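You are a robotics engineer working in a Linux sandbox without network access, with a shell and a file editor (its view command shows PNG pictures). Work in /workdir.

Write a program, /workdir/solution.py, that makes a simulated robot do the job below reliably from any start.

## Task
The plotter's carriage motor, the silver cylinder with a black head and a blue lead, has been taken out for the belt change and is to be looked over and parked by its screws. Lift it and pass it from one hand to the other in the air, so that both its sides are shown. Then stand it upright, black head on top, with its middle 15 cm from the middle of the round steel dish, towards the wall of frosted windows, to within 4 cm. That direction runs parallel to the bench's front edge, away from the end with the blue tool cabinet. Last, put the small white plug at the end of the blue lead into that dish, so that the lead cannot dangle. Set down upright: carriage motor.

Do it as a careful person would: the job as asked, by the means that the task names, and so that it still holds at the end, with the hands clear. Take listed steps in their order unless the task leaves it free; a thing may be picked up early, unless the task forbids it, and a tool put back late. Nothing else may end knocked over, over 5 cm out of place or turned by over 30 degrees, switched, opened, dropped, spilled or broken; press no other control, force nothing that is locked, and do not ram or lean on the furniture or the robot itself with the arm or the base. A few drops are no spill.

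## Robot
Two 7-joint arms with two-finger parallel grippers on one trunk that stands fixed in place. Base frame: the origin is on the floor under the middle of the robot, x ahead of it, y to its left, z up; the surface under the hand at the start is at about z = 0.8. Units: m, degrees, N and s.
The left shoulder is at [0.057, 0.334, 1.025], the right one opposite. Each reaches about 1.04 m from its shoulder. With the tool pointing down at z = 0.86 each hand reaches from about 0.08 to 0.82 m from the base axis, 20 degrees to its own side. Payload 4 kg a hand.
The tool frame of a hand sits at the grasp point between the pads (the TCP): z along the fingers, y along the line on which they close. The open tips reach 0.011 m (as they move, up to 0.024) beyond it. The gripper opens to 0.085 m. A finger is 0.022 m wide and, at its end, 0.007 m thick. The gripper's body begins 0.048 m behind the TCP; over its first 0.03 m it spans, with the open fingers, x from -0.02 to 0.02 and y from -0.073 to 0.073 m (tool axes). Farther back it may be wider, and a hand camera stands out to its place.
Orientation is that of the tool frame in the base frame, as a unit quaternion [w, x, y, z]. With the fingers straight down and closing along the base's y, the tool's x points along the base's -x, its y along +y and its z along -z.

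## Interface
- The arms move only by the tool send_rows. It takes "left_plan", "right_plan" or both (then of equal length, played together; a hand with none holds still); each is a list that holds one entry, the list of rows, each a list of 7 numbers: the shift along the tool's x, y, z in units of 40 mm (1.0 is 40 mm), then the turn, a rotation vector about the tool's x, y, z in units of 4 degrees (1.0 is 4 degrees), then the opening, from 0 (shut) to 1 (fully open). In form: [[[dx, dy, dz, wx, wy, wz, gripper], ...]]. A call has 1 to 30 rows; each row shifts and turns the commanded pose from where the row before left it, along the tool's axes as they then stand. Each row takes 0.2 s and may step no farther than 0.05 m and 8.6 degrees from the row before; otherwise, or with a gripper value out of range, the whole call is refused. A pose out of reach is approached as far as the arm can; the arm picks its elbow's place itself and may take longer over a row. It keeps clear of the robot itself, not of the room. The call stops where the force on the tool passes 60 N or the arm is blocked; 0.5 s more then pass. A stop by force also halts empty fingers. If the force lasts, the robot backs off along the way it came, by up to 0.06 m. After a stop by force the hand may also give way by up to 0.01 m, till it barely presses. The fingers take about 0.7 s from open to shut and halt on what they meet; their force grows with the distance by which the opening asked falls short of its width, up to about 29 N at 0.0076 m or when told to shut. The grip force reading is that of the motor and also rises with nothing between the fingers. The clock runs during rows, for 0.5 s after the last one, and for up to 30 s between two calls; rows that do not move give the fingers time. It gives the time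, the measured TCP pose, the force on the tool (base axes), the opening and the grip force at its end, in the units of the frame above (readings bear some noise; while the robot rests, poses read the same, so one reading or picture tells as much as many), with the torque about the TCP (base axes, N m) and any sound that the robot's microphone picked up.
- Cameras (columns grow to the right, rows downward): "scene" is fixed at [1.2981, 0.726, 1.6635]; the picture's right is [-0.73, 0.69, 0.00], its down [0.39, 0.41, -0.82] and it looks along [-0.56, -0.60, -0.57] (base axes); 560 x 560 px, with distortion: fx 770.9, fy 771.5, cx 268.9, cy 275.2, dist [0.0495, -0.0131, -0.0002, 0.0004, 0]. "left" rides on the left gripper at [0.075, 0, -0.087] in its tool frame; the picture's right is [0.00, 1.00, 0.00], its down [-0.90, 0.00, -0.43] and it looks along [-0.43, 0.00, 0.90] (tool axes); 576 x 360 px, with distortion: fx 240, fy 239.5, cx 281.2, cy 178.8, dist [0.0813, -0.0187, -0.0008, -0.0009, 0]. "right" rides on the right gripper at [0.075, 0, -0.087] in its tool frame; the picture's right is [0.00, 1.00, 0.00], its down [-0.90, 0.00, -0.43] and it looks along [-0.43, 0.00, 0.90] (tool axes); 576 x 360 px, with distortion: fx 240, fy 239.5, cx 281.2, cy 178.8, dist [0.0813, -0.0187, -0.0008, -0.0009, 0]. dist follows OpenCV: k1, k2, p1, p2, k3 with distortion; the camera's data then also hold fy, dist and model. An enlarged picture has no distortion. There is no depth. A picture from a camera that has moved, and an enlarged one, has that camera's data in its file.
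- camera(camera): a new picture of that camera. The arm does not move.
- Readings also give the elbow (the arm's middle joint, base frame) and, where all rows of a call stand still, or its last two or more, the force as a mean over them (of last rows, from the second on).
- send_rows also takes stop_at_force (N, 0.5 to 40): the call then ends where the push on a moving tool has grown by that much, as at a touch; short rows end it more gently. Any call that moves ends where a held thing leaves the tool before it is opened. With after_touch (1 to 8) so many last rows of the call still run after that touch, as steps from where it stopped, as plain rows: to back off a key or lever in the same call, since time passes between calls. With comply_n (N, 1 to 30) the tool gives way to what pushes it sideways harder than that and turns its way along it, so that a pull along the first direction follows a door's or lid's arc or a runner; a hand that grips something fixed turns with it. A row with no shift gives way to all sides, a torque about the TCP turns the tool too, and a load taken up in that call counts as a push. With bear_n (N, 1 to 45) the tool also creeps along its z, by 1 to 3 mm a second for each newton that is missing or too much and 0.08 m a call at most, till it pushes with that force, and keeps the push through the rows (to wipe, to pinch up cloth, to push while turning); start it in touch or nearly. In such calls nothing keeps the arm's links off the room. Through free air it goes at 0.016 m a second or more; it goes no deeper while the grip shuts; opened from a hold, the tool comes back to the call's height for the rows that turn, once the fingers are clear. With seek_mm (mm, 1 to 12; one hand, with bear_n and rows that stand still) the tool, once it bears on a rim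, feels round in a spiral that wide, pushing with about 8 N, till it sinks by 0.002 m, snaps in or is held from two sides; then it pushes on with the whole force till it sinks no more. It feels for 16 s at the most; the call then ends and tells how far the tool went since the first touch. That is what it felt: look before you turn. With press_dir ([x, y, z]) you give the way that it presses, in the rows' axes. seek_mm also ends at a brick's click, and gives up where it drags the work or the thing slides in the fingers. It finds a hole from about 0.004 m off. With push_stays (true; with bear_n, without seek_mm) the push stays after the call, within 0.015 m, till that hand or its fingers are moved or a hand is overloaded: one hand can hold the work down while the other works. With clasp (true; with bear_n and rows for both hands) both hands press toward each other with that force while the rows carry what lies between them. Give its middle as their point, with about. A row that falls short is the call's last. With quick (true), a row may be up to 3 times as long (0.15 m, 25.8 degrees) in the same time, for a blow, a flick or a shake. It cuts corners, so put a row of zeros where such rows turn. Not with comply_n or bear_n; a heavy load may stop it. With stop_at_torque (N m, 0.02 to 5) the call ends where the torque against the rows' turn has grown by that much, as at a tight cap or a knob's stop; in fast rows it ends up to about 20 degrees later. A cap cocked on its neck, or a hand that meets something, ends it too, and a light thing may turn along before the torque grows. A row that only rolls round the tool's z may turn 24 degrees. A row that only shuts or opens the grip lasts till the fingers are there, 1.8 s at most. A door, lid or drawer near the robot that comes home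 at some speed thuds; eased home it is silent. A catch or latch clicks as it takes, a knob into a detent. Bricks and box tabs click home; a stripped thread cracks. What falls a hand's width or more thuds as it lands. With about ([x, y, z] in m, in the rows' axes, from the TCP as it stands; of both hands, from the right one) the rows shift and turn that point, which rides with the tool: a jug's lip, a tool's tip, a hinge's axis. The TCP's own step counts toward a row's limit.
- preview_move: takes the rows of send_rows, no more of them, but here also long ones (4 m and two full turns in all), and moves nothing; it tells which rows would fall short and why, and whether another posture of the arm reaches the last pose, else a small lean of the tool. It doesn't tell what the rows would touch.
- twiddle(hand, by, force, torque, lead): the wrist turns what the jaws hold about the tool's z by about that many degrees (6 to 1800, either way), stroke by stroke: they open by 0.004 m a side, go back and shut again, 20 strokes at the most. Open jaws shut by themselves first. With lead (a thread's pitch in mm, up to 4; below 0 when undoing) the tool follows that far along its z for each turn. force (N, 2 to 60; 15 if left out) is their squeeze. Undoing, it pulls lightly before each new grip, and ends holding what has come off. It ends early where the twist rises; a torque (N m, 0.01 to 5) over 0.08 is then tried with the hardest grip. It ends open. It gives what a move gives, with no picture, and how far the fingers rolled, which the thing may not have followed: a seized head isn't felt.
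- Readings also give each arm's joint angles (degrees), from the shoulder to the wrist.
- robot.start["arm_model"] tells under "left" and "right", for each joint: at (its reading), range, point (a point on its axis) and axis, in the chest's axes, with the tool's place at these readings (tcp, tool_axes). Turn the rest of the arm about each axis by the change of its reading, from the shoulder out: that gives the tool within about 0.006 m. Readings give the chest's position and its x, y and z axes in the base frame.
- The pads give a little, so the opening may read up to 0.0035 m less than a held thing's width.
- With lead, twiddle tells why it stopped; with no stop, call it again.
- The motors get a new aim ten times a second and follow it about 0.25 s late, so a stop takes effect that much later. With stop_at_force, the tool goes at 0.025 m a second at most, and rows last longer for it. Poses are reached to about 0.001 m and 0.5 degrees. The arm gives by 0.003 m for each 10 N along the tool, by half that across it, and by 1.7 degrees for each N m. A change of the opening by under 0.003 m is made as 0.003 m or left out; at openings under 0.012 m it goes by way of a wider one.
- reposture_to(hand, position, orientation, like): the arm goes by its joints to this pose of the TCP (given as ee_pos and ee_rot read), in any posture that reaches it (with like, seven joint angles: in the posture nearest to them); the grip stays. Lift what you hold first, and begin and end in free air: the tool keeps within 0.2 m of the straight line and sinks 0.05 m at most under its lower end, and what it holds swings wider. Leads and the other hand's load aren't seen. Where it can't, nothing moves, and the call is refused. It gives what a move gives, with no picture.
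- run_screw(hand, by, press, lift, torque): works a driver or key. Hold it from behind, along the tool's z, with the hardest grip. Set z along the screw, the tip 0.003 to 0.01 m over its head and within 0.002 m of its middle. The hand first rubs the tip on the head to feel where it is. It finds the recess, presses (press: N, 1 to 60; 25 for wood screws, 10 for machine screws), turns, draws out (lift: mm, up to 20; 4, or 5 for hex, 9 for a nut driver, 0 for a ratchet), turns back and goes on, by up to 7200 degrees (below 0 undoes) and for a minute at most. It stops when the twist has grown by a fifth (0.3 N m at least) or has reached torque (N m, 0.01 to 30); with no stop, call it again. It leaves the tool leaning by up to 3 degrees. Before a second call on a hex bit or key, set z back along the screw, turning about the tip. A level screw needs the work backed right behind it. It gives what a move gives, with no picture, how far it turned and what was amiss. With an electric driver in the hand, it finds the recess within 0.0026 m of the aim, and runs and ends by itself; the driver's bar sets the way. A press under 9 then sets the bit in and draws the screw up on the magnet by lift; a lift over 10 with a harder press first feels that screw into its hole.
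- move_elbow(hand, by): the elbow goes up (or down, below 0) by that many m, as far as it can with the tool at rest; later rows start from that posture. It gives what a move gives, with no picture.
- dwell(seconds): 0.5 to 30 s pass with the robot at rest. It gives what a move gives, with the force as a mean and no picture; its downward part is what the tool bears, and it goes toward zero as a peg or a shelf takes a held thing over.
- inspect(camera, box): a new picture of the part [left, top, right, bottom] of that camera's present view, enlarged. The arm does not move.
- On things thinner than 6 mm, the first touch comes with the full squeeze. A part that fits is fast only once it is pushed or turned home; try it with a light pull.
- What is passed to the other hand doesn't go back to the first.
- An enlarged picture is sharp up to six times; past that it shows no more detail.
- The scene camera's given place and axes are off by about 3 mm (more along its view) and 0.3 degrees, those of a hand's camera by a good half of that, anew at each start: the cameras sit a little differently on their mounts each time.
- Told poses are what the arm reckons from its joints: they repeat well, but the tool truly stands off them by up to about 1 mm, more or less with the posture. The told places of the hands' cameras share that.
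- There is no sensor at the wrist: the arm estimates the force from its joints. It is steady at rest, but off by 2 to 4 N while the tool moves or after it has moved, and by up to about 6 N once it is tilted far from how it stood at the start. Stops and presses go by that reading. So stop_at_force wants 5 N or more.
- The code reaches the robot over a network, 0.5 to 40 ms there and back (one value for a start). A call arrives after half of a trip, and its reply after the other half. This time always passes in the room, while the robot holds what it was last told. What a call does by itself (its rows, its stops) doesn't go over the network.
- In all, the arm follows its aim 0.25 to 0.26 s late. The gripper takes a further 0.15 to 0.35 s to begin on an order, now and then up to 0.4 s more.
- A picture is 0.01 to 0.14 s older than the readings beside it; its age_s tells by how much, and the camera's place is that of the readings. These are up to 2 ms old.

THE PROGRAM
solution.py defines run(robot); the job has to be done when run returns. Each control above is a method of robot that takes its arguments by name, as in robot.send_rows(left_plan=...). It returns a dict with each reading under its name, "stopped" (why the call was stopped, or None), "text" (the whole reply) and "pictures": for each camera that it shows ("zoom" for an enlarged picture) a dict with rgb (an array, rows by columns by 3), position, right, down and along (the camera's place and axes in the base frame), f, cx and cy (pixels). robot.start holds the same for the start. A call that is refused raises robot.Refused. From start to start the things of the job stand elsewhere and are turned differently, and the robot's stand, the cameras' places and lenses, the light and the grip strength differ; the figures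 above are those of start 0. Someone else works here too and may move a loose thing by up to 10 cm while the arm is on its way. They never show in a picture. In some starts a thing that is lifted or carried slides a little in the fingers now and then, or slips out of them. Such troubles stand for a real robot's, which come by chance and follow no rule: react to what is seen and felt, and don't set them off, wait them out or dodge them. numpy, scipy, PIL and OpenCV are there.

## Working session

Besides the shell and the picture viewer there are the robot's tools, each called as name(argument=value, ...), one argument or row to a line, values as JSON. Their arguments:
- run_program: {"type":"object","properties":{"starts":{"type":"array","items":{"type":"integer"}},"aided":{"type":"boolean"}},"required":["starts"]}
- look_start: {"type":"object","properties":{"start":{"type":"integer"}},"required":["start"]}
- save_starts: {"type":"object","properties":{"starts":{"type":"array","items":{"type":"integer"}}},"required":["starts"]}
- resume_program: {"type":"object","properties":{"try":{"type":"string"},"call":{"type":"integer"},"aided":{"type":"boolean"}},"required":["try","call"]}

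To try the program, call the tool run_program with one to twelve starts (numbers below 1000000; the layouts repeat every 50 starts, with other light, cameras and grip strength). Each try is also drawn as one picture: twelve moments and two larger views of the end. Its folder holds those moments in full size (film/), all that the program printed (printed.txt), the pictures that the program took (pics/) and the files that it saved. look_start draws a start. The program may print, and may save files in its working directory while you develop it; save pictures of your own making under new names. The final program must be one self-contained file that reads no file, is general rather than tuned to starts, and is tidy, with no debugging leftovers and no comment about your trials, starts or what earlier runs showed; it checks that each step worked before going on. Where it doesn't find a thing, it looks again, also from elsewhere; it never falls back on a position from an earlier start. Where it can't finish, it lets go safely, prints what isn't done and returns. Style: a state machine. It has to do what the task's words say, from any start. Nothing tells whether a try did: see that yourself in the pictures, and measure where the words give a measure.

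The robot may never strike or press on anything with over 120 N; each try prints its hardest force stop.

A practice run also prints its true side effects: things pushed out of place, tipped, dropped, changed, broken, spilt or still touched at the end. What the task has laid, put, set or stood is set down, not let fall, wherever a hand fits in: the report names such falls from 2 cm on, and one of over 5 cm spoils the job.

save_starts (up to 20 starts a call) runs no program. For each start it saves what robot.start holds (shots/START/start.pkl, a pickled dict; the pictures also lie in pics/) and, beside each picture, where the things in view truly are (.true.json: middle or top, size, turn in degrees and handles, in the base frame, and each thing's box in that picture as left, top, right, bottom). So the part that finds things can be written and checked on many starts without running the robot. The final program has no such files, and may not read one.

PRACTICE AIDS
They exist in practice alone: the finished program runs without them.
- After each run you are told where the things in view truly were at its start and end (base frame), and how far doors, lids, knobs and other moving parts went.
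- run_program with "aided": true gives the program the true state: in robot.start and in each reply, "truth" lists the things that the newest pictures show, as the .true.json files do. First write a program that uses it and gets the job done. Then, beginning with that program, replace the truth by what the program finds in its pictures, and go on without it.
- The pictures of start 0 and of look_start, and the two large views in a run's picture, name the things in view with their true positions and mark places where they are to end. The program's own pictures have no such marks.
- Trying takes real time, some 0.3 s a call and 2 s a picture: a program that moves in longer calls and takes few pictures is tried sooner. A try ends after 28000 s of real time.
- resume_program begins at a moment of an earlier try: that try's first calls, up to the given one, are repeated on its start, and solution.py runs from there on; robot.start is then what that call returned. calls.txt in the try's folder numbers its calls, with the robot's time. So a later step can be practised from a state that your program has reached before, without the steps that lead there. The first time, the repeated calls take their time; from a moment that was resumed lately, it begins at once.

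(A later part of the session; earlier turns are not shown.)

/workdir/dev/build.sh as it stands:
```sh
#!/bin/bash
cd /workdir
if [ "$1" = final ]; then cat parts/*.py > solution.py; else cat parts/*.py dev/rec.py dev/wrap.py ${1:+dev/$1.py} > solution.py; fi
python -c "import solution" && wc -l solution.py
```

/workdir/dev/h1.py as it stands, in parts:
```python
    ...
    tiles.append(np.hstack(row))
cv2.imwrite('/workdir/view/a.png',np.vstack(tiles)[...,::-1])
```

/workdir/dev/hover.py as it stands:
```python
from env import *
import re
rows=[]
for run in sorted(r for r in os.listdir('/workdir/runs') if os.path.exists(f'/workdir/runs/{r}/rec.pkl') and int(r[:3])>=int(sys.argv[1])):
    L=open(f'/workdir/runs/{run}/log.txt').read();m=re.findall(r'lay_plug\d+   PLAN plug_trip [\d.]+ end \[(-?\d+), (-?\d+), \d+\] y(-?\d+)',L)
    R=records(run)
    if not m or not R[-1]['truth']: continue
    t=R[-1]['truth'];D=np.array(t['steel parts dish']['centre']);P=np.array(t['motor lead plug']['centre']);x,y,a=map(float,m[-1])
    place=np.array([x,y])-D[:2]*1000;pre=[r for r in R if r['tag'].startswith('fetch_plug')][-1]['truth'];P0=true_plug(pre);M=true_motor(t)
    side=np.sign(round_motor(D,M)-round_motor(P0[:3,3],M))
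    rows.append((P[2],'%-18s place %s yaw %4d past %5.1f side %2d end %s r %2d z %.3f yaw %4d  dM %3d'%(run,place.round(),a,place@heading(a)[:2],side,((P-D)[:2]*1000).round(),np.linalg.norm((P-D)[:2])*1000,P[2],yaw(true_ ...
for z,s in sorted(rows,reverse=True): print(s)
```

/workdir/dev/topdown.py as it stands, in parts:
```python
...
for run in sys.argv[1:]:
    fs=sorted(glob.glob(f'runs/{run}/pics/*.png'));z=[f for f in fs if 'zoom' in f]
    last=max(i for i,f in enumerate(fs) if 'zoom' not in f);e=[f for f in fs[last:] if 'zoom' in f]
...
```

run_program(
  starts=[751588,38,13,41,37,1003,188,35],
  aided=true,
)

```text
start 751588: the program ran to its end; ended at 287 s after 160 calls; force stops 0; side effects: none; picture: runs/034_start751588/film.png
truly, at the start (base frame, m): carriage motor middle [0.855, 0.016, 0.859], turned 13.0 degrees; service bench top [0.77, 0.02, 0.8], turned -90.0 degrees; motor lead plug middle [0.758, -0.166, 0.806], turned -167.0 degrees; steel parts dish middle [0.63, -0.13, 0.813], turned -90.0 degrees; cover screw middle [0.62, -0.133, 0.807], turned -135.0 degrees; cover screw middle [0.64, -0.149, 0.807], turned 100.0 degrees; cover screw middle [0.639, -0.108, 0.807], turned -130.0 degrees; star screwdriver middle [0.584, -0.4, 0.813], turned -90.0 degrees
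truly, at the end (base frame, m): carriage motor middle [0.634, 0.025, 0.859], turned -16.0 degrees; service bench top [0.77, 0.02, 0.8], turned -90.0 degrees; motor lead plug middle [0.623, -0.112, 0.814], turned -164.0 degrees; steel parts dish middle [0.63, -0.13, 0.813], turned -90.0 degrees; star screwdriver middle [0.584, -0.4, 0.813], turned -90.0 degrees
truly, parts that move: motor pulley turns from 0 (shut) to 360 (open) degrees: -0 at the start, -0 to -0 on the way, 0 at the end; volts dial turns from 0 (shut) to 240 (open) degrees: 0 at the start, 0 to 0 on the way, 0 at the end; middle bench drawer slides from 0 (shut) to 330 (open) mm: 0 at the start, 0 to 0 on the way, 0 at the end; tester power switch turns from -12 (shut) to 12 (open) degrees: -12 at the start, -12 to -12 on the way, -12 at the end; left bench drawer slides from 0 (shut) to 330 (open) mm: 0 at the start, 0 to 0 on the way, 0 at the end
s fm cm pm sm s fp lp s f t287

start 38: the program ran to its end; ended at 272 s after 158 calls; force stops 0; side effects: none; picture: runs/034_start38/film.png
truly, at the start (base frame, m): carriage motor middle [0.855, 0.016, 0.859], turned 13.0 degrees; service bench top [0.77, 0.02, 0.8], turned -90.0 degrees; motor lead plug middle [0.758, -0.166, 0.806], turned -167.0 degrees; steel parts dish middle [0.63, -0.13, 0.813], turned -90.0 degrees; cover screw middle [0.62, -0.133, 0.807], turned -135.0 degrees; cover screw middle [0.64, -0.149, 0.807], turned 100.0 degrees; cover screw middle [0.639, -0.108, 0.807], turned -130.0 degrees; star screwdriver middle [0.584, -0.4, 0.813], turned -90.0 degrees
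truly, at the end (base frame, m): carriage motor middle [0.631, 0.023, 0.859], turned -14.0 degrees; service bench top [0.77, 0.02, 0.8], turned -90.0 degrees; motor lead plug middle [0.625, -0.114, 0.813], turned 137.0 degrees; steel parts dish middle [0.63, -0.13, 0.813], turned -90.0 degrees; star screwdriver middle [0.584, -0.4, 0.813], turned -90.0 degrees
truly, parts that move: motor pulley turns from 0 (shut) to 360 (open) degrees: -0 at the start, -0 to -0 on the way, 0 at the end; volts dial turns from 0 (shut) to 240 (open) degrees: 0 at the start, 0 to 0 on the way, 0 at the end; middle bench drawer slides from 0 (shut) to 330 (open) mm: 0 at the start, 0 to 0 on the way, 0 at the end; left bench drawer slides from 0 (shut) to 330 (open) mm: 0 at the start, 0 to 0 on the way, 0 at the end
s fm cm pm sm s fp lp s f t272

start 13: the program ran to its end; ended at 256 s after 159 calls; force stops 0; side effects: none; picture: runs/034_start13/film.png
truly, at the start (base frame, m): carriage motor middle [0.677, 0.002, 0.859], turned -2.0 degrees; service bench top [0.72, -0.03, 0.8], turned -90.0 degrees; motor lead plug middle [0.749, 0.075, 0.806], turned 90.0 degrees; steel parts dish middle [0.58, -0.18, 0.813], turned -90.0 degrees; rear mount screw middle [0.653, 0.019, 0.908], turned -2.0 degrees; left mount screw middle [0.644, -0.017, 0.908], turned -2.0 degrees; motor pulley middle [0.666, -0.012, 0.92], turned to -0.0 degrees (shut 0.0, open 360.0); tension spring middle [0.692, 0.04, 0.912], turned -2.0 degrees; right mount screw middle [0.684, -0.006, 0.908], turned -2.0 degrees; cover screw middle [0.57, -0.183, 0.807], turned -135.0 degrees; cover screw middle [0.589, -0.158, 0.807], turned -130.0 degrees; cover screw middle [0.59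, -0.199, 0.807], turned 100.0 degrees; motor lead middle [0.717, 0.022, 0.803]; sponge middle [0.735, 0.25, 0.816]; middle bench drawer middle [0.56, -0.03, 0.691], slid to 0.0 (shut 0.0, open 0.33)
truly, at the end (base frame, m): carriage motor middle [0.579, -0.03, 0.859], turned 32.0 degrees; service bench top [0.72, -0.03, 0.8], turned -90.0 degrees; motor lead plug middle [0.569, -0.167, 0.813], turned 131.0 degrees; steel parts dish middle [0.58, -0.18, 0.813], turned -90.0 degrees; star screwdriver middle [0.534, -0.45, 0.813], turned -90.0 degrees; felt oiler middle [0.678, -0.505, 0.807], turned -87.0 degrees
truly, parts that move: motor pulley turns from 0 (shut) to 360 (open) degrees: -0 at the start, -0 to -0 on the way, -0 at the end; middle bench drawer slides from 0 (shut) to 330 (open) mm: 0 at the start, 0 to 0 on the way, 0 at the end; volts dial turns from 0 (shut) to 240 (open) degrees: 0 at the start, 0 to 0 on the way, 0 at the end; tester power switch turns from -12 (shut) to 12 (open) degrees: -12 at the start, -12 to -12 on the way, -12 at the end; left bench drawer slides from 0 (shut) to 330 (open) mm: 0 at the start, 0 to 0 on the way, 0 at the end; right bench drawer slides from 0 (shut) to 330 (open) mm: 0 at the start, 0 to 0 on the way, 0 at the end
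s fm cm pm sm s fp lp s f t256

start 41: the program ran to its end; ended at 265 s after 159 calls; force stops 0; side effects: none; picture: runs/034_start41/film.png
truly, at the start (base frame, m): carriage motor middle [0.865, -0.002, 0.859], turned -38.0 degrees; service bench top [0.72, 0.02, 0.8], turned -90.0 degrees; motor lead plug middle [0.663, -0.039, 0.806], turned 141.0 degrees; steel parts dish middle [0.58, -0.13, 0.813], turned -90.0 degrees; cover screw middle [0.57, -0.133, 0.807], turned -135.0 degrees; cover screw middle [0.59, -0.149, 0.807], turned 100.0 degrees; cover screw middle [0.589, -0.108, 0.807], turned -130.0 degrees; star screwdriver middle [0.534, -0.4, 0.813], turned -90.0 degrees; foam swab middle [0.695, -0.292, 0.806], turned -87.0 degrees; felt oiler middle [0.678, -0.455, 0.807], turned -87.0 degrees; right bench drawer middle [0.559, -0.401, 0.691], slid to 0.0 (shut 0.0, open 0.33); left mount screw middle [0.827, 0.002, 0.908], turned -38.0 degrees; middle bench drawer middle [0.56, 0.02, 0.691], slid to 0.0 (shut 0.0, open 0.33); motor pulley middle [0.848, -0.007, 0.92], turned to -0.0 degrees (shut 0.0, open 360.0); sponge middle [0.735, 0.3, 0.816]; motor lead middle [0.754, 0.041, 0.803]
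truly, at the end (base frame, m): carriage motor middle [0.585, 0.024, 0.859], turned -13.0 degrees; service bench top [0.72, 0.02, 0.8], turned -90.0 degrees; motor lead plug middle [0.572, -0.113, 0.813], turned 137.0 degrees; steel parts dish middle [0.58, -0.13, 0.813], turned -90.0 degrees; star screwdriver middle [0.534, -0.4, 0.813], turned -90.0 degrees
truly, parts that move: right bench drawer slides from 0 (shut) to 330 (open) mm: 0 at the start, 0 to 0 on the way, 0 at the end; middle bench drawer slides from 0 (shut) to 330 (open) mm: 0 at the start, 0 to 0 on the way, 0 at the end; motor pulley turns from 0 (shut) to 360 (open) degrees: -0 at the start, -0 to -0 on the way, 0 at the end; volts dial turns from 0 (shut) to 240 (open) degrees: 0 at the start, 0 to 0 on the way, 0 at the end; tester power switch turns from -12 (shut) to 12 (open) degrees: -12 at the start, -12 to -12 on the way, -12 at the end; left bench drawer slides from 0 (shut) to 330 (open) mm: 0 at the start, 0 to 0 on the way, 0 at the end
s fm cm pm sm s fp lp s f t265

start 37: the program ran to its end; ended at 267 s after 158 calls; force stops 0; side effects: none; picture: runs/034_start37/film.png
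truly, at the start (base frame, m): carriage motor middle [0.792, -0.013, 0.859], turned 107.0 degrees; service bench top [0.72, 0.02, 0.8], turned -90.0 degrees; motor lead plug middle [0.749, 0.125, 0.806], turned 90.0 degrees; steel parts dish middle [0.58, -0.13, 0.813], turned -90.0 degrees; cover screw middle [0.57, -0.133, 0.807], turned -135.0 degrees; cover screw middle [0.59, -0.149, 0.807], turned 100.0 degrees; cover screw middle [0.589, -0.108, 0.807], turned -130.0 degrees; star screwdriver middle [0.534, -0.4, 0.813], turned -90.0 degrees; tension spring middle [0.752, -0.012, 0.912], turned 107.0 degrees; foam swab middle [0.695, -0.292, 0.806], turned -87.0 degrees; rear mount screw middle [0.784, -0.041, 0.908], turned 107.0 degrees; right mount screw middle [0.797, -0.004, 0.908], turned 107.0 degrees; motor pulley middle [0.809, -0.019, 0.92], turned to -0.0 degrees (shut 0.0, open 360.0); sponge middle [0.735, 0.3, 0.816]; left mount screw middle [0.821, -0.038, 0.908], turned 107.0 degrees; middle bench drawer middle [0.56, 0.02, 0.691], slid to 0.0 (shut 0.0, open 0.33)
truly, at the end (base frame, m): carriage motor middle [0.576, 0.028, 0.859], turned 59.0 degrees; service bench top [0.72, 0.02, 0.8], turned -90.0 degrees; motor lead plug middle [0.603, -0.136, 0.814], turned -163.0 degrees; steel parts dish middle [0.58, -0.13, 0.813], turned -90.0 degrees; star screwdriver middle [0.534, -0.4, 0.813], turned -90.0 degrees; felt oiler middle [0.678, -0.455, 0.807], turned -87.0 degrees
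truly, parts that move: motor pulley turns from 0 (shut) to 360 (open) degrees: -0 at the start, -0 to -0 on the way, 0 at the end; middle bench drawer slides from 0 (shut) to 330 (open) mm: 0 at the start, 0 to 0 on the way, 0 at the end; volts dial turns from 0 (shut) to 240 (open) degrees: 0 at the start, 0 to 0 on the way, 0 at the end; tester power switch turns from -12 (shut) to 12 (open) degrees: -12 at the start, -12 to -12 on the way, -12 at the end; right bench drawer slides from 0 (shut) to 330 (open) mm: 0 at the start, 0 to 0 on the way, 0 at the end
s fm cm pm sm s fp lp s f t267

start 1003: the program ran to its end; ended at 392 s after 232 calls; force stops 0; side effects: none; picture: runs/034_start1003/film.png
truly, at the start (base frame, m): carriage motor middle [0.861, 0.057, 0.859], turned 49.0 degrees; service bench top [0.77, 0.07, 0.8], turned -90.0 degrees; motor lead plug middle [0.888, -0.147, 0.806], turned -132.0 degrees; steel parts dish middle [0.63, -0.08, 0.813], turned -90.0 degrees; cover screw middle [0.62, -0.083, 0.807], turned -135.0 degrees; cover screw middle [0.64, -0.099, 0.807], turned 100.0 degrees; cover screw middle [0.639, -0.058, 0.807], turned -130.0 degrees; star screwdriver middle [0.584, -0.35, 0.813], turned -90.0 degrees; foam swab middle [0.745, -0.242, 0.806], turned -87.0 degrees; felt oiler middle [0.728, -0.405, 0.807], turned -87.0 degrees; right bench drawer middle [0.61, -0.351, 0.691], slid to 0.0 (shut 0.0, open 0.33); motor lead middle [0.813, -0.052, 0.803]; rear mount screw middle [0.833, 0.05, 0.908], turned 49.0 degrees; left mount screw middle [0.855, 0.02, 0.908], turned 49.0 degrees; motor pulley middle [0.865, 0.04, 0.92], turned to -0.0 degrees (shut 0.0, open 360.0)
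truly, at the end (base frame, m): carriage motor middle [0.632, 0.078, 0.859], turned -14.0 degrees; service bench top [0.77, 0.07, 0.8], turned -90.0 degrees; motor lead plug middle [0.624, -0.061, 0.814], turned -157.0 degrees; steel parts dish middle [0.63, -0.08, 0.813], turned -90.0 degrees; star screwdriver middle [0.584, -0.35, 0.813], turned -90.0 degrees
truly, parts that move: right bench drawer slides from 0 (shut) to 330 (open) mm: 0 at the start, 0 to 0 on the way, 0 at the end; motor pulley turns from 0 (shut) to 360 (open) degrees: -0 at the start, -0 to -0 on the way, 0 at the end; middle bench drawer slides from 0 (shut) to 330 (open) mm: 0 at the start, 0 to 0 on the way, 0 at the end; tester power switch turns from -12 (shut) to 12 (open) degrees: -12 at the start, -12 to -12 on the way, -12 at the end; left bench drawer slides from 0 (shut) to 330 (open) mm: 0 at the start, 0 to 0 on the way, 0 at the end; volts dial turns from 0 (shut) to 240 (open) degrees: 0 at the start, 0 to 0 on the way, 0 at the end
s fm cm pm cm pm cm sm s fm cm pm sm s fp lp s f t392

start 188: the program ran to its end; ended at 277 s after 160 calls; force stops 0; side effects: none; picture: runs/034_start188/film.png
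truly, at the start (base frame, m): carriage motor middle [0.855, 0.016, 0.859], turned 13.0 degrees; service bench top [0.77, 0.02, 0.8], turned -90.0 degrees; motor lead plug middle [0.758, -0.166, 0.806], turned -167.0 degrees; steel parts dish middle [0.63, -0.13, 0.813], turned -90.0 degrees; cover screw middle [0.62, -0.133, 0.807], turned -135.0 degrees; cover screw middle [0.639, -0.108, 0.807], turned -130.0 degrees; cover screw middle [0.64, -0.149, 0.807], turned 100.0 degrees; sponge middle [0.785, 0.3, 0.816]; left bench drawer middle [0.61, 0.441, 0.691], slid to 0.0 (shut 0.0, open 0.33); star screwdriver middle [0.584, -0.4, 0.813], turned -90.0 degrees; rear mount screw middle [0.828, 0.027, 0.908], turned 13.0 degrees; middle bench drawer middle [0.61, 0.02, 0.691], slid to 0.0 (shut 0.0, open 0.33); motor lead middle [0.752, -0.045, 0.803]; tension spring middle [0.859, 0.056, 0.912], turned 13.0 degrees; left mount screw middle [0.828, -0.011, 0.908], turned 13.0 degrees; foam swab middle [0.745, -0.292, 0.806], turned -87.0 degrees
truly, at the end (base frame, m): carriage motor middle [0.635, 0.026, 0.859], turned -16.0 degrees; service bench top [0.77, 0.02, 0.8], turned -90.0 degrees; motor lead plug middle [0.623, -0.113, 0.814], turned -161.0 degrees; steel parts dish middle [0.63, -0.13, 0.813], turned -90.0 degrees; star screwdriver middle [0.584, -0.4, 0.813], turned -90.0 degrees
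truly, parts that move: left bench drawer slides from 0 (shut) to 330 (open) mm: 0 at the start, 0 to 0 on the way, 0 at the end; middle bench drawer slides from 0 (shut) to 330 (open) mm: 0 at the start, 0 to 0 on the way, 0 at the end; motor pulley turns from 0 (shut) to 360 (open) degrees: -0 at the start, -0 to -0 on the way, 0 at the end; volts dial turns from 0 (shut) to 240 (open) degrees: 0 at the start, 0 to 0 on the way, 0 at the end; tester power switch turns from -12 (shut) to 12 (open) degrees: -12 at the start, -12 to -12 on the way, -12 at the end; right bench drawer slides from 0 (shut) to 330 (open) mm: 0 at the start, 0 to 0 on the way, 0 at the end
s fm cm pm sm s fp lp s f t276

start 35: the program ran to its end; ended at 268 s after 160 calls; force stops 0; side effects: none; picture: runs/034_start35/film.png
truly, at the start (base frame, m): carriage motor middle [0.819, 0.026, 0.859], turned 93.0 degrees; service bench top [0.72, 0.07, 0.8], turned -90.0 degrees; motor lead plug middle [0.749, 0.175, 0.806], turned 90.0 degrees; steel parts dish middle [0.58, -0.08, 0.813], turned -90.0 degrees; cover screw middle [0.57, -0.083, 0.807], turned -135.0 degrees; cover screw middle [0.59, -0.099, 0.807], turned 100.0 degrees; cover screw middle [0.589, -0.058, 0.807], turned -130.0 degrees; star screwdriver middle [0.534, -0.35, 0.813], turned -90.0 degrees; sponge middle [0.735, 0.35, 0.816]; tension spring middle [0.779, 0.037, 0.912], turned 93.0 degrees; foam swab middle [0.695, -0.242, 0.806], turned -87.0 degrees; middle bench drawer middle [0.56, 0.07, 0.691], slid to 0.0 (shut 0.0, open 0.33); rear mount screw middle [0.803, 0.001, 0.908], turned 93.0 degrees; right mount screw middle [0.826, 0.034, 0.908], turned 93.0 degrees; motor pulley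 middle [0.834, 0.017, 0.92], turned to -0.0 degrees (shut 0.0, open 360.0); felt oiler middle [0.678, -0.405, 0.807], turned -87.0 degrees
truly, at the end (base frame, m): carriage motor middle [0.576, 0.078, 0.859], turned 59.0 degrees; service bench top [0.72, 0.07, 0.8], turned -90.0 degrees; motor lead plug middle [0.594, -0.089, 0.82], turned -80.0 degrees; steel parts dish middle [0.58, -0.08, 0.813], turned -90.0 degrees; star screwdriver middle [0.534, -0.35, 0.813], turned -90.0 degrees
truly, parts that move: middle bench drawer slides from 0 (shut) to 330 (open) mm: 0 at the start, 0 to 0 on the way, 0 at the end; motor pulley turns from 0 (shut) to 360 (open) degrees: -0 at the start, -0 to -0 on the way, 0 at the end; right bench drawer slides from 0 (shut) to 330 (open) mm: 0 at the start, 0 to 0 on the way, 0 at the end; volts dial turns from 0 (shut) to 240 (open) degrees: 0 at the start, 0 to 0 on the way, 0 at the end; tester power switch turns from -12 (shut) to 12 (open) degrees: -12 at the start, -12 to -12 on the way, -12 at the end
s fm cm pm sm s fp lp s f t268
```

```bash
cd /workdir; dev/build.sh final; cp solution.py dev/final_v4.py; grep -H SCREWS runs/034*/log.txt | sed 's/runs.034_start//; s/.log.txt:[0-9.]* finish1 SCREWS//'; grep -h "stand_motor.*fit_held" runs/034*/log.txt | awk '{print $4,$(NF-1),$NF}' | tr '\n' '|'; echo; cd dev; python hover.py 34; cd ..; python - <<'E'
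import glob,cv2,numpy as np
ts=[]
for d in sorted(glob.glob('runs/034_*')):
    fs=sorted(glob.glob(d+'/pics/*.png'))
    last=max(i for i,f in enumerate(fs) if 'zoom' not in f);z=[f for f in fs[last:] if 'zoom' in f][:2]
    for f in z:
        im=cv2.imread(f);h,w=im.shape[:2];im=cv2.resize(im[h//8:h*7//8,w//2-h*3//8:w//2+h*3//8],(260,260),interpolation=cv2.INTER_CUBIC);cv2.putText(im,d[14:],(4,16),0,.55,(0,255,0),2);ts.append(im)
while len(ts)%6: ts.append(ts[0]*0)
cv2.imwrite('view/a.png',np.vstack([np.hstack(ts[i:i+6]) for i in range(0,len(ts),6)]))
E
```

```text
1569 solution.py
1003 [(0, ([-10.0, -3.0], -135.0)), (1, ([10.0, -19.0], 100.0)), (2, ([9.0, 22.0], -130.0))]
13 [(0, ([-9.0, -4.0], -136.0)), (1, ([10.0, -19.0], 100.0)), (2, ([9.0, 22.0], -130.0))]
188 [(0, ([-10.0, -3.0], -135.0)), (1, ([10.0, -19.0], 100.0)), (2, ([9.0, 22.0], -130.0))]
35 [(0, ([-8.0, -2.0], -135.0)), (1, ([10.0, -19.0], 100.0)), (2, ([9.0, 22.0], -130.0))]
37 [(0, ([-10.0, -3.0], -135.0)), (1, ([10.0, -19.0], 100.0)), (2, ([9.0, 22.0], -130.0))]
38 [(0, ([-10.0, -3.0], -135.0)), (1, ([10.0, -19.0], 100.0)), (2, ([9.0, 22.0], -130.0))]
41 [(0, ([-10.0, -3.0], -135.0)), (1, ([10.0, -19.0], 100.0)), (2, ([9.0, 22.0], -130.0))]
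751588 [(0, ([-10.0, -3.0], -135.0)), (1, ([10.0, -19.0], 100.0)), (2, ([9.0, 22.0], -130.0))]
0.54 t1 y-1)|0.51 t1 y-2)|0.68 t1 y-1)|0.64 t2 y-4)|0.45 t2 y0)|0.46 t3 y-2)|0.45 t1 y-2)|0.48 t2 y1)|0.53 t0 y1)|0.41 t0 y-1)|0.58 t0 y-1)|0.51 t0 y0)|0.45 t0 y-1)|0.42 t1 y-1)|0.41 t0 y-4)|0.46 t1 y-1)|0.51 t0 y-3)|0.51 t0 y1)|
034_start35        place [19.  1.] yaw    4 past  19.0 side -1 end [14. -9.] r 16 z 0.820 yaw  -80  dM  59
034_start751588    place [-11.  16.] yaw -169 past   7.7 side  1 end [-7. 18.] r 19 z 0.814 yaw -164  dM -15
034_start37        place [18.  1.] yaw  -53 past  10.0 side -1 end [23. -6.] r 23 z 0.814 yaw   17  dM  59
034_start188       place [-11.  17.] yaw -157 past   3.5 side  1 end [-7. 17.] r 18 z 0.814 yaw -161  dM -15
034_start1003      place [-12.  17.] yaw -152 past   2.6 side  1 end [-6. 19.] r 19 z 0.814 yaw -157  dM -13
034_start41        place [-12.  16.] yaw -160 past   5.8 side  1 end [-8. 17.] r 18 z 0.813 yaw  -42  dM -13
034_start38        place [-10.  18.] yaw -165 past   5.0 side  1 end [-5. 16.] r 16 z 0.813 yaw  137  dM -13
034_start13        place [-12.  15.] yaw -172 past   9.8 side  1 end [-11.  13.] r 17 z 0.813 yaw  131  dM  31
```

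View /workdir/view/a.png

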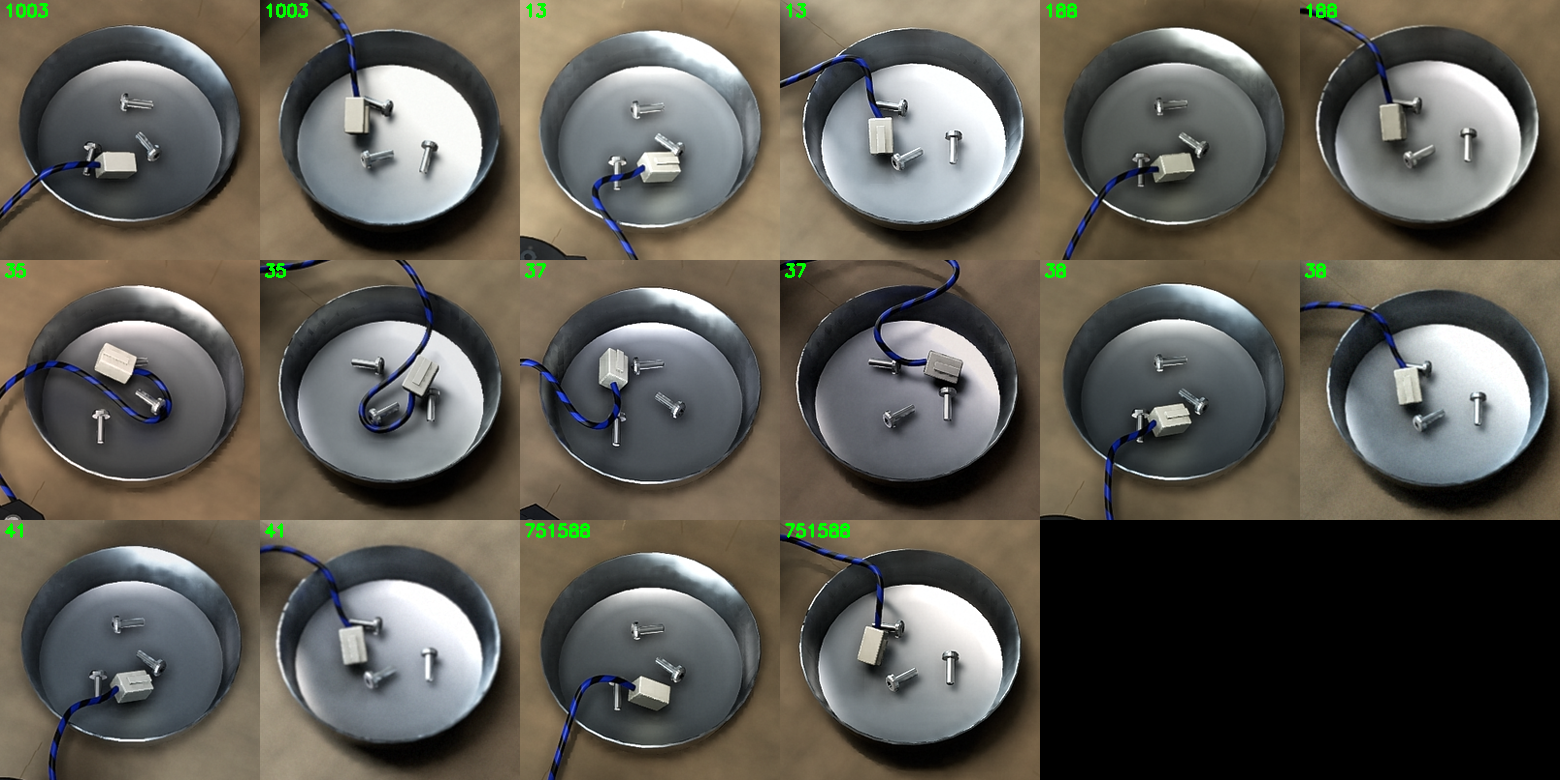

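```bash
cd /workdir; cmp solution.py dev/final_v4.py && python - <<'E'
import random,os
used={int(r.split('start')[1]) for r in os.listdir('runs') if 'start' in r}
random.seed();out=[]
while len(out)<10:
    s=random.randrange(10000,1000000)
    if s not in used and s%50 not in [o%50 for o in out]: out.append(s)
print(out,[o%50 for o in out])
E
awk 'length>120' solution.py | wc -l; grep -n "open(\|truth\|pickle\|start [0-9]" solution.py
```

```text
[715999, 130176, 305374, 77661, 507477, 874886, 757897, 193345, 710003, 684009] [49, 26, 24, 11, 27, 36, 47, 45, 3, 9]
0
```

run_program(
  starts=[715999,130176,305374,77661,507477,874886,757897,193345,710003,684009],
)

```text
start 715999: the program ran to its end; ended at 257 s after 158 calls; force stops 0; side effects: none; picture: runs/035_start715999/film.png
truly, at the start (base frame, m): carriage motor middle [0.849, -0.048, 0.859], turned 168.0 degrees; service bench top [0.77, 0.02, 0.8], turned -90.0 degrees; motor lead plug middle [1.015, 0.075, 0.806], turned -13.0 degrees; steel parts dish middle [0.63, -0.13, 0.813], turned -90.0 degrees; cover screw middle [0.62, -0.133, 0.807], turned -135.0 degrees; cover screw middle [0.64, -0.149, 0.807], turned 100.0 degrees; cover screw middle [0.639, -0.108, 0.807], turned -130.0 degrees; star screwdriver middle [0.584, -0.4, 0.813], turned -90.0 degrees; middle bench drawer middle [0.61, 0.02, 0.691], slid to 0.0 (shut 0.0, open 0.33); tension spring middle [0.828, -0.083, 0.912], turned 168.0 degrees
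truly, at the end (base frame, m): carriage motor middle [0.624, 0.016, 0.859], turned 149.0 degrees; service bench top [0.77, 0.02, 0.8], turned -90.0 degrees; motor lead plug middle [0.664, -0.117, 0.814], turned -177.0 degrees; steel parts dish middle [0.63, -0.13, 0.813], turned -90.0 degrees; star screwdriver middle [0.584, -0.4, 0.813], turned -90.0 degrees
truly, parts that move: middle bench drawer slides from 0 (shut) to 330 (open) mm: 0 at the start, 0 to 0 on the way, 0 at the end; motor pulley turns from 0 (shut) to 360 (open) degrees: -0 at the start, -0 to -0 on the way, -0 at the end; volts dial turns from 0 (shut) to 240 (open) degrees: 0 at the start, 0 to 0 on the way, 0 at the end; right bench drawer slides from 0 (shut) to 330 (open) mm: 0 at the start, 0 to 0 on the way, 0 at the end; tester power switch turns from -12 (shut) to 12 (open) degrees: -12 at the start, -12 to -12 on the way, -12 at the end

start 130176: the program ran to its end; ended at 268 s after 156 calls; force stops 0; side effects: none; picture: runs/035_start130176/film.png
truly, at the start (base frame, m): carriage motor middle [0.699, 0.03, 0.859], turned 64.0 degrees; service bench top [0.72, 0.02, 0.8], turned -90.0 degrees; motor lead plug middle [0.779, -0.16, 0.806], turned -116.0 degrees; steel parts dish middle [0.58, -0.13, 0.813], turned -90.0 degrees; cover screw middle [0.57, -0.133, 0.807], turned -135.0 degrees; cover screw middle [0.59, -0.149, 0.807], turned 100.0 degrees; cover screw middle [0.589, -0.108, 0.807], turned -130.0 degrees; star screwdriver middle [0.534, -0.4, 0.813], turned -90.0 degrees; foam swab middle [0.695, -0.292, 0.806], turned -87.0 degrees; tension spring middle [0.671, 0.059, 0.912], turned 64.0 degrees; rear mount screw middle [0.674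, 0.016, 0.908], turned 64.0 degrees; left mount screw middle [0.703, -0.008, 0.908], turned 64.0 degrees; motor lead middle [0.682, -0.088, 0.803]; motor pulley middle [0.708, 0.014, 0.92], turned to -0.0 degrees (shut 0.0, open 360.0); right mount screw middle [0.709, 0.034, 0.908], turned 64.0 degrees; felt oiler middle [0.678, -0.455, 0.807], turned -87.0 degrees
truly, at the end (base frame, m): carriage motor middle [0.576, 0.016, 0.859], turned 134.0 degrees; service bench top [0.72, 0.02, 0.8], turned -90.0 degrees; motor lead plug middle [0.599, -0.129, 0.813], turned 174.0 degrees; steel parts dish middle [0.58, -0.13, 0.813], turned -90.0 degrees; star screwdriver middle [0.534, -0.4, 0.813], turned -90.0 degrees; felt oiler middle [0.678, -0.455, 0.807], turned -87.0 degrees
truly, parts that move: motor pulley turns from 0 (shut) to 360 (open) degrees: -0 at the start, -0 to -0 on the way, -0 at the end; volts dial turns from 0 (shut) to 240 (open) degrees: 0 at the start, 0 to 0 on the way, 0 at the end; middle bench drawer slides from 0 (shut) to 330 (open) mm: 0 at the start, 0 to 0 on the way, 0 at the end; tester power switch turns from -12 (shut) to 12 (open) degrees: -12 at the start, -12 to -12 on the way, -12 at the end; right bench drawer slides from 0 (shut) to 330 (open) mm: 0 at the start, 0 to 0 on the way, 0 at the end

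start 305374: the program ran to its end; ended at 279 s after 157 calls; force stops 0; side effects: none; picture: runs/035_start305374/film.png
truly, at the start (base frame, m): carriage motor middle [0.582, 0.145, 0.859], turned 95.0 degrees; service bench top [0.67, 0.02, 0.8], turned -90.0 degrees; motor lead plug middle [0.749, 0.024, 0.806], turned -85.0 degrees; steel parts dish middle [0.53, -0.13, 0.813], turned -90.0 degrees; tension spring middle [0.542, 0.155, 0.912], turned 95.0 degrees; rear mount screw middle [0.568, 0.119, 0.908], turned 95.0 degrees; motor pulley middle [0.597, 0.136, 0.92], turned to -0.0 degrees (shut 0.0, open 360.0); right mount screw middle [0.589, 0.153, 0.908], turned 95.0 degrees; cover screw middle [0.54, -0.149, 0.807], turned 100.0 degrees; cover screw middle [0.52, -0.133, 0.807], turned -135.0 degrees; cover screw middle [0.539, -0.108, 0.807], turned -130.0 degrees; left mount screw middle [0.605, 0.115, 0.908], turned 95.0 degrees; foam swab middle [0.645, -0.292, 0.806], turned -87.0 degrees; star screwdriver middle [0.484, -0.4, 0.813], turned -90.0 degrees; motor lead middle [0.628, 0.034, 0.803]; felt oiler middle [0.628, -0.455, 0.807], turned -87.0 degrees
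truly, at the end (base frame, m): carriage motor middle [0.521, 0.018, 0.859], turned 132.0 degrees; service bench top [0.67, 0.02, 0.8], turned -90.0 degrees; motor lead plug middle [0.555, -0.134, 0.813], turned -170.0 degrees; steel parts dish middle [0.53, -0.13, 0.813], turned -90.0 degrees; star screwdriver middle [0.484, -0.4, 0.813], turned -90.0 degrees; felt oiler middle [0.628, -0.455, 0.807], turned -87.0 degrees
truly, parts that move: motor pulley turns from 0 (shut) to 360 (open) degrees: -0 at the start, -0 to -0 on the way, -0 at the end; volts dial turns from 0 (shut) to 240 (open) degrees: 0 at the start, 0 to 0 on the way, 0 at the end; tester power switch turns from -12 (shut) to 12 (open) degrees: -12 at the start, -12 to -12 on the way, -12 at the end; middle bench drawer slides from 0 (shut) to 330 (open) mm: 0 at the start, 0 to 0 on the way, 0 at the end; right bench drawer slides from 0 (shut) to 330 (open) mm: 0 at the start, 0 to 0 on the way, 0 at the end

start 77661: the program ran to its end; ended at 339 s after 211 calls; force stops 0; side effects: none; picture: runs/035_start77661/film.png
truly, at the start (base frame, m): carriage motor middle [0.772, -0.091, 0.859], turned 173.0 degrees; service bench top [0.72, 0.02, 0.8], turned -90.0 degrees; motor lead plug middle [0.925, 0.048, 0.806], turned -7.0 degrees; steel parts dish middle [0.58, -0.13, 0.813], turned -90.0 degrees; cover screw middle [0.57, -0.133, 0.807], turned -135.0 degrees; cover screw middle [0.59, -0.149, 0.807], turned 100.0 degrees; cover screw middle [0.589, -0.108, 0.807], turned -130.0 degrees; tension spring middle [0.754, -0.128, 0.912], turned 173.0 degrees; right mount screw middle [0.765, -0.083, 0.908], turned 173.0 degrees; motor pulley middle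 [0.784, -0.078, 0.92], turned to -0.0 degrees (shut 0.0, open 360.0); star screwdriver middle [0.534, -0.4, 0.813], turned -90.0 degrees; rear mount screw middle [0.794, -0.11, 0.908], turned 173.0 degrees; sponge middle [0.735, 0.3, 0.816]; foam swab middle [0.695, -0.292, 0.806], turned -87.0 degrees; left mount screw middle [0.806, -0.074, 0.908], turned 173.0 degrees; middle bench drawer middle [0.56, 0.02, 0.691], slid to 0.0 (shut 0.0, open 0.33)
truly, at the end (base frame, m): carriage motor middle [0.57, 0.018, 0.859], turned 133.0 degrees; service bench top [0.72, 0.02, 0.8], turned -90.0 degrees; motor lead plug middle [0.607, -0.138, 0.814], turned -145.0 degrees; steel parts dish middle [0.575, -0.132, 0.813], turned -86.0 degrees; star screwdriver middle [0.534, -0.4, 0.813], turned -90.0 degrees; felt oiler middle [0.678, -0.455, 0.807], turned -87.0 degrees
truly, parts that move: motor pulley turns from 0 (shut) to 360 (open) degrees: -0 at the start, -0 to -0 on the way, 0 at the end; middle bench drawer slides from 0 (shut) to 330 (open) mm: 0 at the start, 0 to 0 on the way, 0 at the end; volts dial turns from 0 (shut) to 240 (open) degrees: 0 at the start, 0 to 0 on the way, 0 at the end; tester power switch turns from -12 (shut) to 12 (open) degrees: -12 at the start, -12 to -12 on the way, -12 at the end

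start 507477: the program ran to its end; ended at 274 s after 155 calls; force stops 0; side effects: none; picture: runs/035_start507477/film.png
truly, at the start (base frame, m): carriage motor middle [0.729, -0.022, 0.859], turned -90.0 degrees; service bench top [0.67, 0.07, 0.8], turned -90.0 degrees; motor lead plug middle [0.572, 0.112, 0.806], turned 90.0 degrees; steel parts dish middle [0.53, -0.08, 0.813], turned -90.0 degrees; cover screw middle [0.52, -0.083, 0.807], turned -135.0 degrees; cover screw middle [0.54, -0.099, 0.807], turned 100.0 degrees; cover screw middle [0.539, -0.058, 0.807], turned -130.0 degrees; motor pulley middle [0.714, -0.012, 0.92], turned to -0.0 degrees (shut 0.0, open 360.0); sponge middle [0.685, 0.35, 0.816]; star screwdriver middle [0.484, -0.35, 0.813], turned -90.0 degrees; right mount screw middle [0.721, -0.03, 0.908], turned -90.0 degrees; left mount screw middle [0.708, 0.01, 0.908], turned -90.0 degrees; foam swab middle [0.645, -0.242, 0.806], turned -87.0 degrees; motor lead middle [0.691, 0.091, 0.803]; rear mount screw middle [0.745, 0.002, 0.908], turned -90.0 degrees; tension spring middle [0.767, -0.035, 0.912], turned -90.0 degrees
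truly, at the end (base frame, m): carriage motor middle [0.539, 0.076, 0.859], turned -14.0 degrees; service bench top [0.67, 0.07, 0.8], turned -90.0 degrees; motor lead plug middle [0.524, -0.061, 0.813], turned 139.0 degrees; steel parts dish middle [0.53, -0.08, 0.813], turned -90.0 degrees; star screwdriver middle [0.484, -0.35, 0.813], turned -90.0 degrees; felt oiler middle [0.628, -0.405, 0.807], turned -87.0 degrees
truly, parts that move: motor pulley turns from 0 (shut) to 360 (open) degrees: -0 at the start, -0 to -0 on the way, 0 at the end; volts dial turns from 0 (shut) to 240 (open) degrees: 0 at the start, 0 to 0 on the way, 0 at the end; middle bench drawer slides from 0 (shut) to 330 (open) mm: 0 at the start, 0 to 0 on the way, 0 at the end; tester power switch turns from -12 (shut) to 12 (open) degrees: -12 at the start, -12 to -12 on the way, -12 at the end; left bench drawer slides from 0 (shut) to 330 (open) mm: 0 at the start, 0 to 0 on the way, 0 at the end; right bench drawer slides from 0 (shut) to 330 (open) mm: 0 at the start, 0 to 0 on the way, 0 at the end

start 874886: the program ran to its end; ended at 367 s after 211 calls; force stops 0; side effects: none; picture: runs/035_start874886/film.png
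truly, at the start (base frame, m): carriage motor middle [0.749, -0.007, 0.859], turned -88.0 degrees; service bench top [0.72, 0.02, 0.8], turned -90.0 degrees; motor lead plug middle [0.589, 0.123, 0.806], turned 92.0 degrees; steel parts dish middle [0.58, -0.13, 0.813], turned -90.0 degrees; cover screw middle [0.57, -0.133, 0.807], turned -135.0 degrees; cover screw middle [0.59, -0.149, 0.807], turned 100.0 degrees; cover screw middle [0.589, -0.108, 0.807], turned -130.0 degrees; motor pulley middle [0.734, 0.002, 0.92], turned to -0.0 degrees (shut 0.0, open 360.0); right mount screw middle [0.742, -0.015, 0.908], turned -88.0 degrees; left mount screw middle [0.727, 0.024, 0.908], turned -88.0 degrees; star screwdriver middle [0.534, -0.4, 0.813], turned -90.0 degrees; rear mount screw middle [0.765, 0.017, 0.908], turned -88.0 degrees; tension spring middle [0.788, -0.019, 0.912], turned -88.0 degrees; foam swab middle [0.695, -0.292, 0.806], turned -87.0 degrees; motor lead middle [0.709, 0.105, 0.803]; sponge middle [0.735, 0.3, 0.816]
truly, at the end (base frame, m): carriage motor middle [0.586, 0.024, 0.859], turned -14.0 degrees; service bench top [0.72, 0.02, 0.8], turned -90.0 degrees; motor lead plug middle [0.566, -0.114, 0.814], turned 94.0 degrees; steel parts dish middle [0.58, -0.13, 0.813], turned -90.0 degrees; star screwdriver middle [0.534, -0.4, 0.813], turned -90.0 degrees
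truly, parts that move: motor pulley turns from 0 (shut) to 360 (open) degrees: -0 at the start, -0 to -0 on the way, -0 at the end; middle bench drawer slides from 0 (shut) to 330 (open) mm: 0 at the start, 0 to 0 on the way, 0 at the end; volts dial turns from 0 (shut) to 240 (open) degrees: 0 at the start, 0 to 0 on the way, 0 at the end; tester power switch turns from -12 (shut) to 12 (open) degrees: -12 at the start, -12 to -12 on the way, -12 at the end; left bench drawer slides from 0 (shut) to 330 (open) mm: 0 at the start, 0 to 0 on the way, 0 at the end; right bench drawer slides from 0 (shut) to 330 (open) mm: 0 at the start, 0 to 0 on the way, 0 at the end

start 757897: the program ran to its end; ended at 272 s after 155 calls; force stops 0; side effects: none; picture: runs/035_start757897/film.png
truly, at the start (base frame, m): carriage motor middle [0.779, 0.063, 0.859], turned -145.0 degrees; service bench top [0.72, 0.07, 0.8], turned -90.0 degrees; motor lead plug middle [0.8, 0.268, 0.806], turned 35.0 degrees; steel parts dish middle [0.58, -0.08, 0.813], turned -90.0 degrees; cover screw middle [0.57, -0.083, 0.807], turned -135.0 degrees; cover screw middle [0.59, -0.099, 0.807], turned 100.0 degrees; cover screw middle [0.589, -0.058, 0.807], turned -130.0 degrees; star screwdriver middle [0.534, -0.35, 0.813], turned -90.0 degrees; foam swab middle [0.695, -0.242, 0.806], turned -87.0 degrees; tension spring middle [0.79, 0.024, 0.912], turned -145.0 degrees; motor pulley middle [0.779, 0.081, 0.92], turned to -0.0 degrees (shut 0.0, open 360.0); felt oiler middle [0.678, -0.405, 0.807], turned -87.0 degrees
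truly, at the end (base frame, m): carriage motor middle [0.571, 0.067, 0.859], turned 136.0 degrees; service bench top [0.72, 0.07, 0.8], turned -90.0 degrees; motor lead plug middle [0.602, -0.085, 0.814], turned -158.0 degrees; steel parts dish middle [0.58, -0.08, 0.813], turned -90.0 degrees; star screwdriver middle [0.534, -0.35, 0.813], turned -90.0 degrees
truly, parts that move: motor pulley turns from 0 (shut) to 360 (open) degrees: -0 at the start, -0.1 to -0 on the way, -0.1 at the end; volts dial turns from 0 (shut) to 240 (open) degrees: 0 at the start, 0 to 0 on the way, 0 at the end; middle bench drawer slides from 0 (shut) to 330 (open) mm: 0 at the start, 0 to 0 on the way, 0 at the end; tester power switch turns from -12 (shut) to 12 (open) degrees: -12 at the start, -12 to -12 on the way, -12 at the end; right bench drawer slides from 0 (shut) to 330 (open) mm: 0 at the start, 0 to 0 on the way, 0 at the end

start 193345: the program ran to its end; ended at 262 s after 155 calls; force stops 0; side effects: none; picture: runs/035_start193345/film.png
truly, at the start (base frame, m): carriage motor middle [0.625, 0.151, 0.859], turned -89.0 degrees; service bench top [0.72, 0.07, 0.8], turned -90.0 degrees; motor lead plug middle [0.467, 0.284, 0.806], turned 91.0 degrees; steel parts dish middle [0.58, -0.08, 0.813], turned -90.0 degrees; cover screw middle [0.57, -0.083, 0.807], turned -135.0 degrees; cover screw middle [0.59, -0.099, 0.807], turned 100.0 degrees; cover screw middle [0.589, -0.058, 0.807], turned -130.0 degrees; left mount screw middle [0.604, 0.183, 0.908], turned -89.0 degrees; motor pulley middle [0.61, 0.161, 0.92], turned to -0.0 degrees (shut 0.0, open 360.0); right mount screw middle [0.617, 0.143, 0.908], turned -89.0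 degrees; rear mount screw middle [0.641, 0.176, 0.908], turned -89.0 degrees; star screwdriver middle [0.534, -0.35, 0.813], turned -90.0 degrees; tension spring middle [0.664, 0.139, 0.912], turned -89.0 degrees; foam swab middle [0.695, -0.242, 0.806], turned -87.0 degrees; motor lead middle [0.586, 0.265, 0.803]
truly, at the end (base frame, m): carriage motor middle [0.585, 0.077, 0.859], turned -15.0 degrees; service bench top [0.72, 0.07, 0.8], turned -90.0 degrees; motor lead plug middle [0.573, -0.062, 0.813], turned 129.0 degrees; steel parts dish middle [0.58, -0.08, 0.813], turned -90.0 degrees; star screwdriver middle [0.534, -0.35, 0.813], turned -90.0 degrees
truly, parts that move: motor pulley turns from 0 (shut) to 360 (open) degrees: -0 at the start, -0 to -0 on the way, 0 at the end; middle bench drawer slides from 0 (shut) to 330 (open) mm: 0 at the start, 0 to 0 on the way, 0 at the end; volts dial turns from 0 (shut) to 240 (open) degrees: 0 at the start, 0 to 0 on the way, 0 at the end; tester power switch turns from -12 (shut) to 12 (open) degrees: -12 at the start, -12 to -12 on the way, -12 at the end; left bench drawer slides from 0 (shut) to 330 (open) mm: 0 at the start, 0 to 0 on the way, 0 at the end

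start 710003: the program ran to its end; ended at 268 s after 161 calls; force stops 0; side effects: none; picture: runs/035_start710003/film.png
truly, at the start (base frame, m): carriage motor middle [0.861, 0.057, 0.859], turned 49.0 degrees; service bench top [0.77, 0.07, 0.8], turned -90.0 degrees; motor lead plug middle [0.888, -0.147, 0.806], turned -132.0 degrees; steel parts dish middle [0.63, -0.08, 0.813], turned -90.0 degrees; cover screw middle [0.62, -0.083, 0.807], turned -135.0 degrees; star screwdriver middle [0.584, -0.35, 0.813], turned -90.0 degrees; cover screw middle [0.639, -0.058, 0.807], turned -130.0 degrees; cover screw middle [0.64, -0.099, 0.807], turned 100.0 degrees; middle bench drawer middle [0.61, 0.07, 0.691], slid to 0.0 (shut 0.0, open 0.33)
truly, at the end (base frame, m): carriage motor middle [0.632, 0.075, 0.859], turned -16.0 degrees; service bench top [0.77, 0.07, 0.8], turned -90.0 degrees; motor lead plug middle [0.626, -0.062, 0.813], turned -158.0 degrees; steel parts dish middle [0.63, -0.08, 0.813], turned -90.0 degrees; star screwdriver middle [0.584, -0.35, 0.813], turned -90.0 degrees
truly, parts that move: middle bench drawer slides from 0 (shut) to 330 (open) mm: 0 at the start, 0 to 0 on the way, 0 at the end; motor pulley turns from 0 (shut) to 360 (open) degrees: -0 at the start, -0 to -0 on the way, -0 at the end; right bench drawer slides from 0 (shut) to 330 (open) mm: 0 at the start, 0 to 0 on the way, 0 at the end; volts dial turns from 0 (shut) to 240 (open) degrees: 0 at the start, 0 to 0 on the way, 0 at the end; tester power switch turns from -12 (shut) to 12 (open) degrees: -12 at the start, -12 to -12 on the way, -12 at the end; left bench drawer slides from 0 (shut) to 330 (open) mm: 0 at the start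, 0 to 0 on the way, 0 at the end

start 684009: the program ran to its end; ended at 273 s after 157 calls; force stops 0; side effects: none; picture: runs/035_start684009/film.png
truly, at the start (base frame, m): carriage motor middle [0.783, -0.129, 0.859], turned 10.0 degrees; service bench top [0.72, -0.03, 0.8], turned -90.0 degrees; motor lead plug middle [0.678, -0.306, 0.806], turned -170.0 degrees; steel parts dish middle [0.58, -0.18, 0.813], turned -90.0 degrees; star screwdriver middle [0.534, -0.45, 0.813], turned -90.0 degrees; foam swab middle [0.695, -0.342, 0.806], turned -87.0 degrees; cover screw middle [0.59, -0.199, 0.807], turned 100.0 degrees; felt oiler middle [0.678, -0.505, 0.807], turned -87.0 degrees; cover screw middle [0.57, -0.183, 0.807], turned -135.0 degrees; cover screw middle [0.589, -0.158, 0.807], turned -130.0 degrees; motor lead middle [0.678, -0.185, 0.803]; right bench drawer middle [0.56, -0.451, 0.691], slid to 0.0 (shut 0.0, open 0.33); left mount screw middle [0.756, -0.155, 0.908], turned 10.0 degrees; motor pulley middle [0.776, -0.145, 0.92], turned to -0.0 degrees (shut 0.0, open 360.0); rear mount screw middle [0.757, -0.117, 0.908], turned 10.0 degrees; sponge middle [0.735, 0.25, 0.816]
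truly, at the end (base frame, m): carriage motor middle [0.585, -0.024, 0.859], turned -13.0 degrees; service bench top [0.72, -0.03, 0.8], turned -90.0 degrees; motor lead plug middle [0.575, -0.162, 0.814], turned -145.0 degrees; steel parts dish middle [0.58, -0.18, 0.813], turned -90.0 degrees; star screwdriver middle [0.534, -0.45, 0.813], turned -90.0 degrees; felt oiler middle [0.678, -0.505, 0.807], turned -87.0 degrees
truly, parts that move: right bench drawer slides from 0 (shut) to 330 (open) mm: 0 at the start, 0 to 0 on the way, 0 at the end; motor pulley turns from 0 (shut) to 360 (open) degrees: -0 at the start, -0 to -0 on the way, -0 at the end; volts dial turns from 0 (shut) to 240 (open) degrees: 0 at the start, 0 to 0 on the way, 0 at the end; tester power switch turns from -12 (shut) to 12 (open) degrees: -12 at the start, -12 to -12 on the way, -12 at the end; middle bench drawer slides from 0 (shut) to 330 (open) mm: 0 at the start, 0 to 0 on the way, 0 at the end; left bench drawer slides from 0 (shut) to 330 (open) mm: 0 at the start, 0 to 0 on the way, 0 at the end
```

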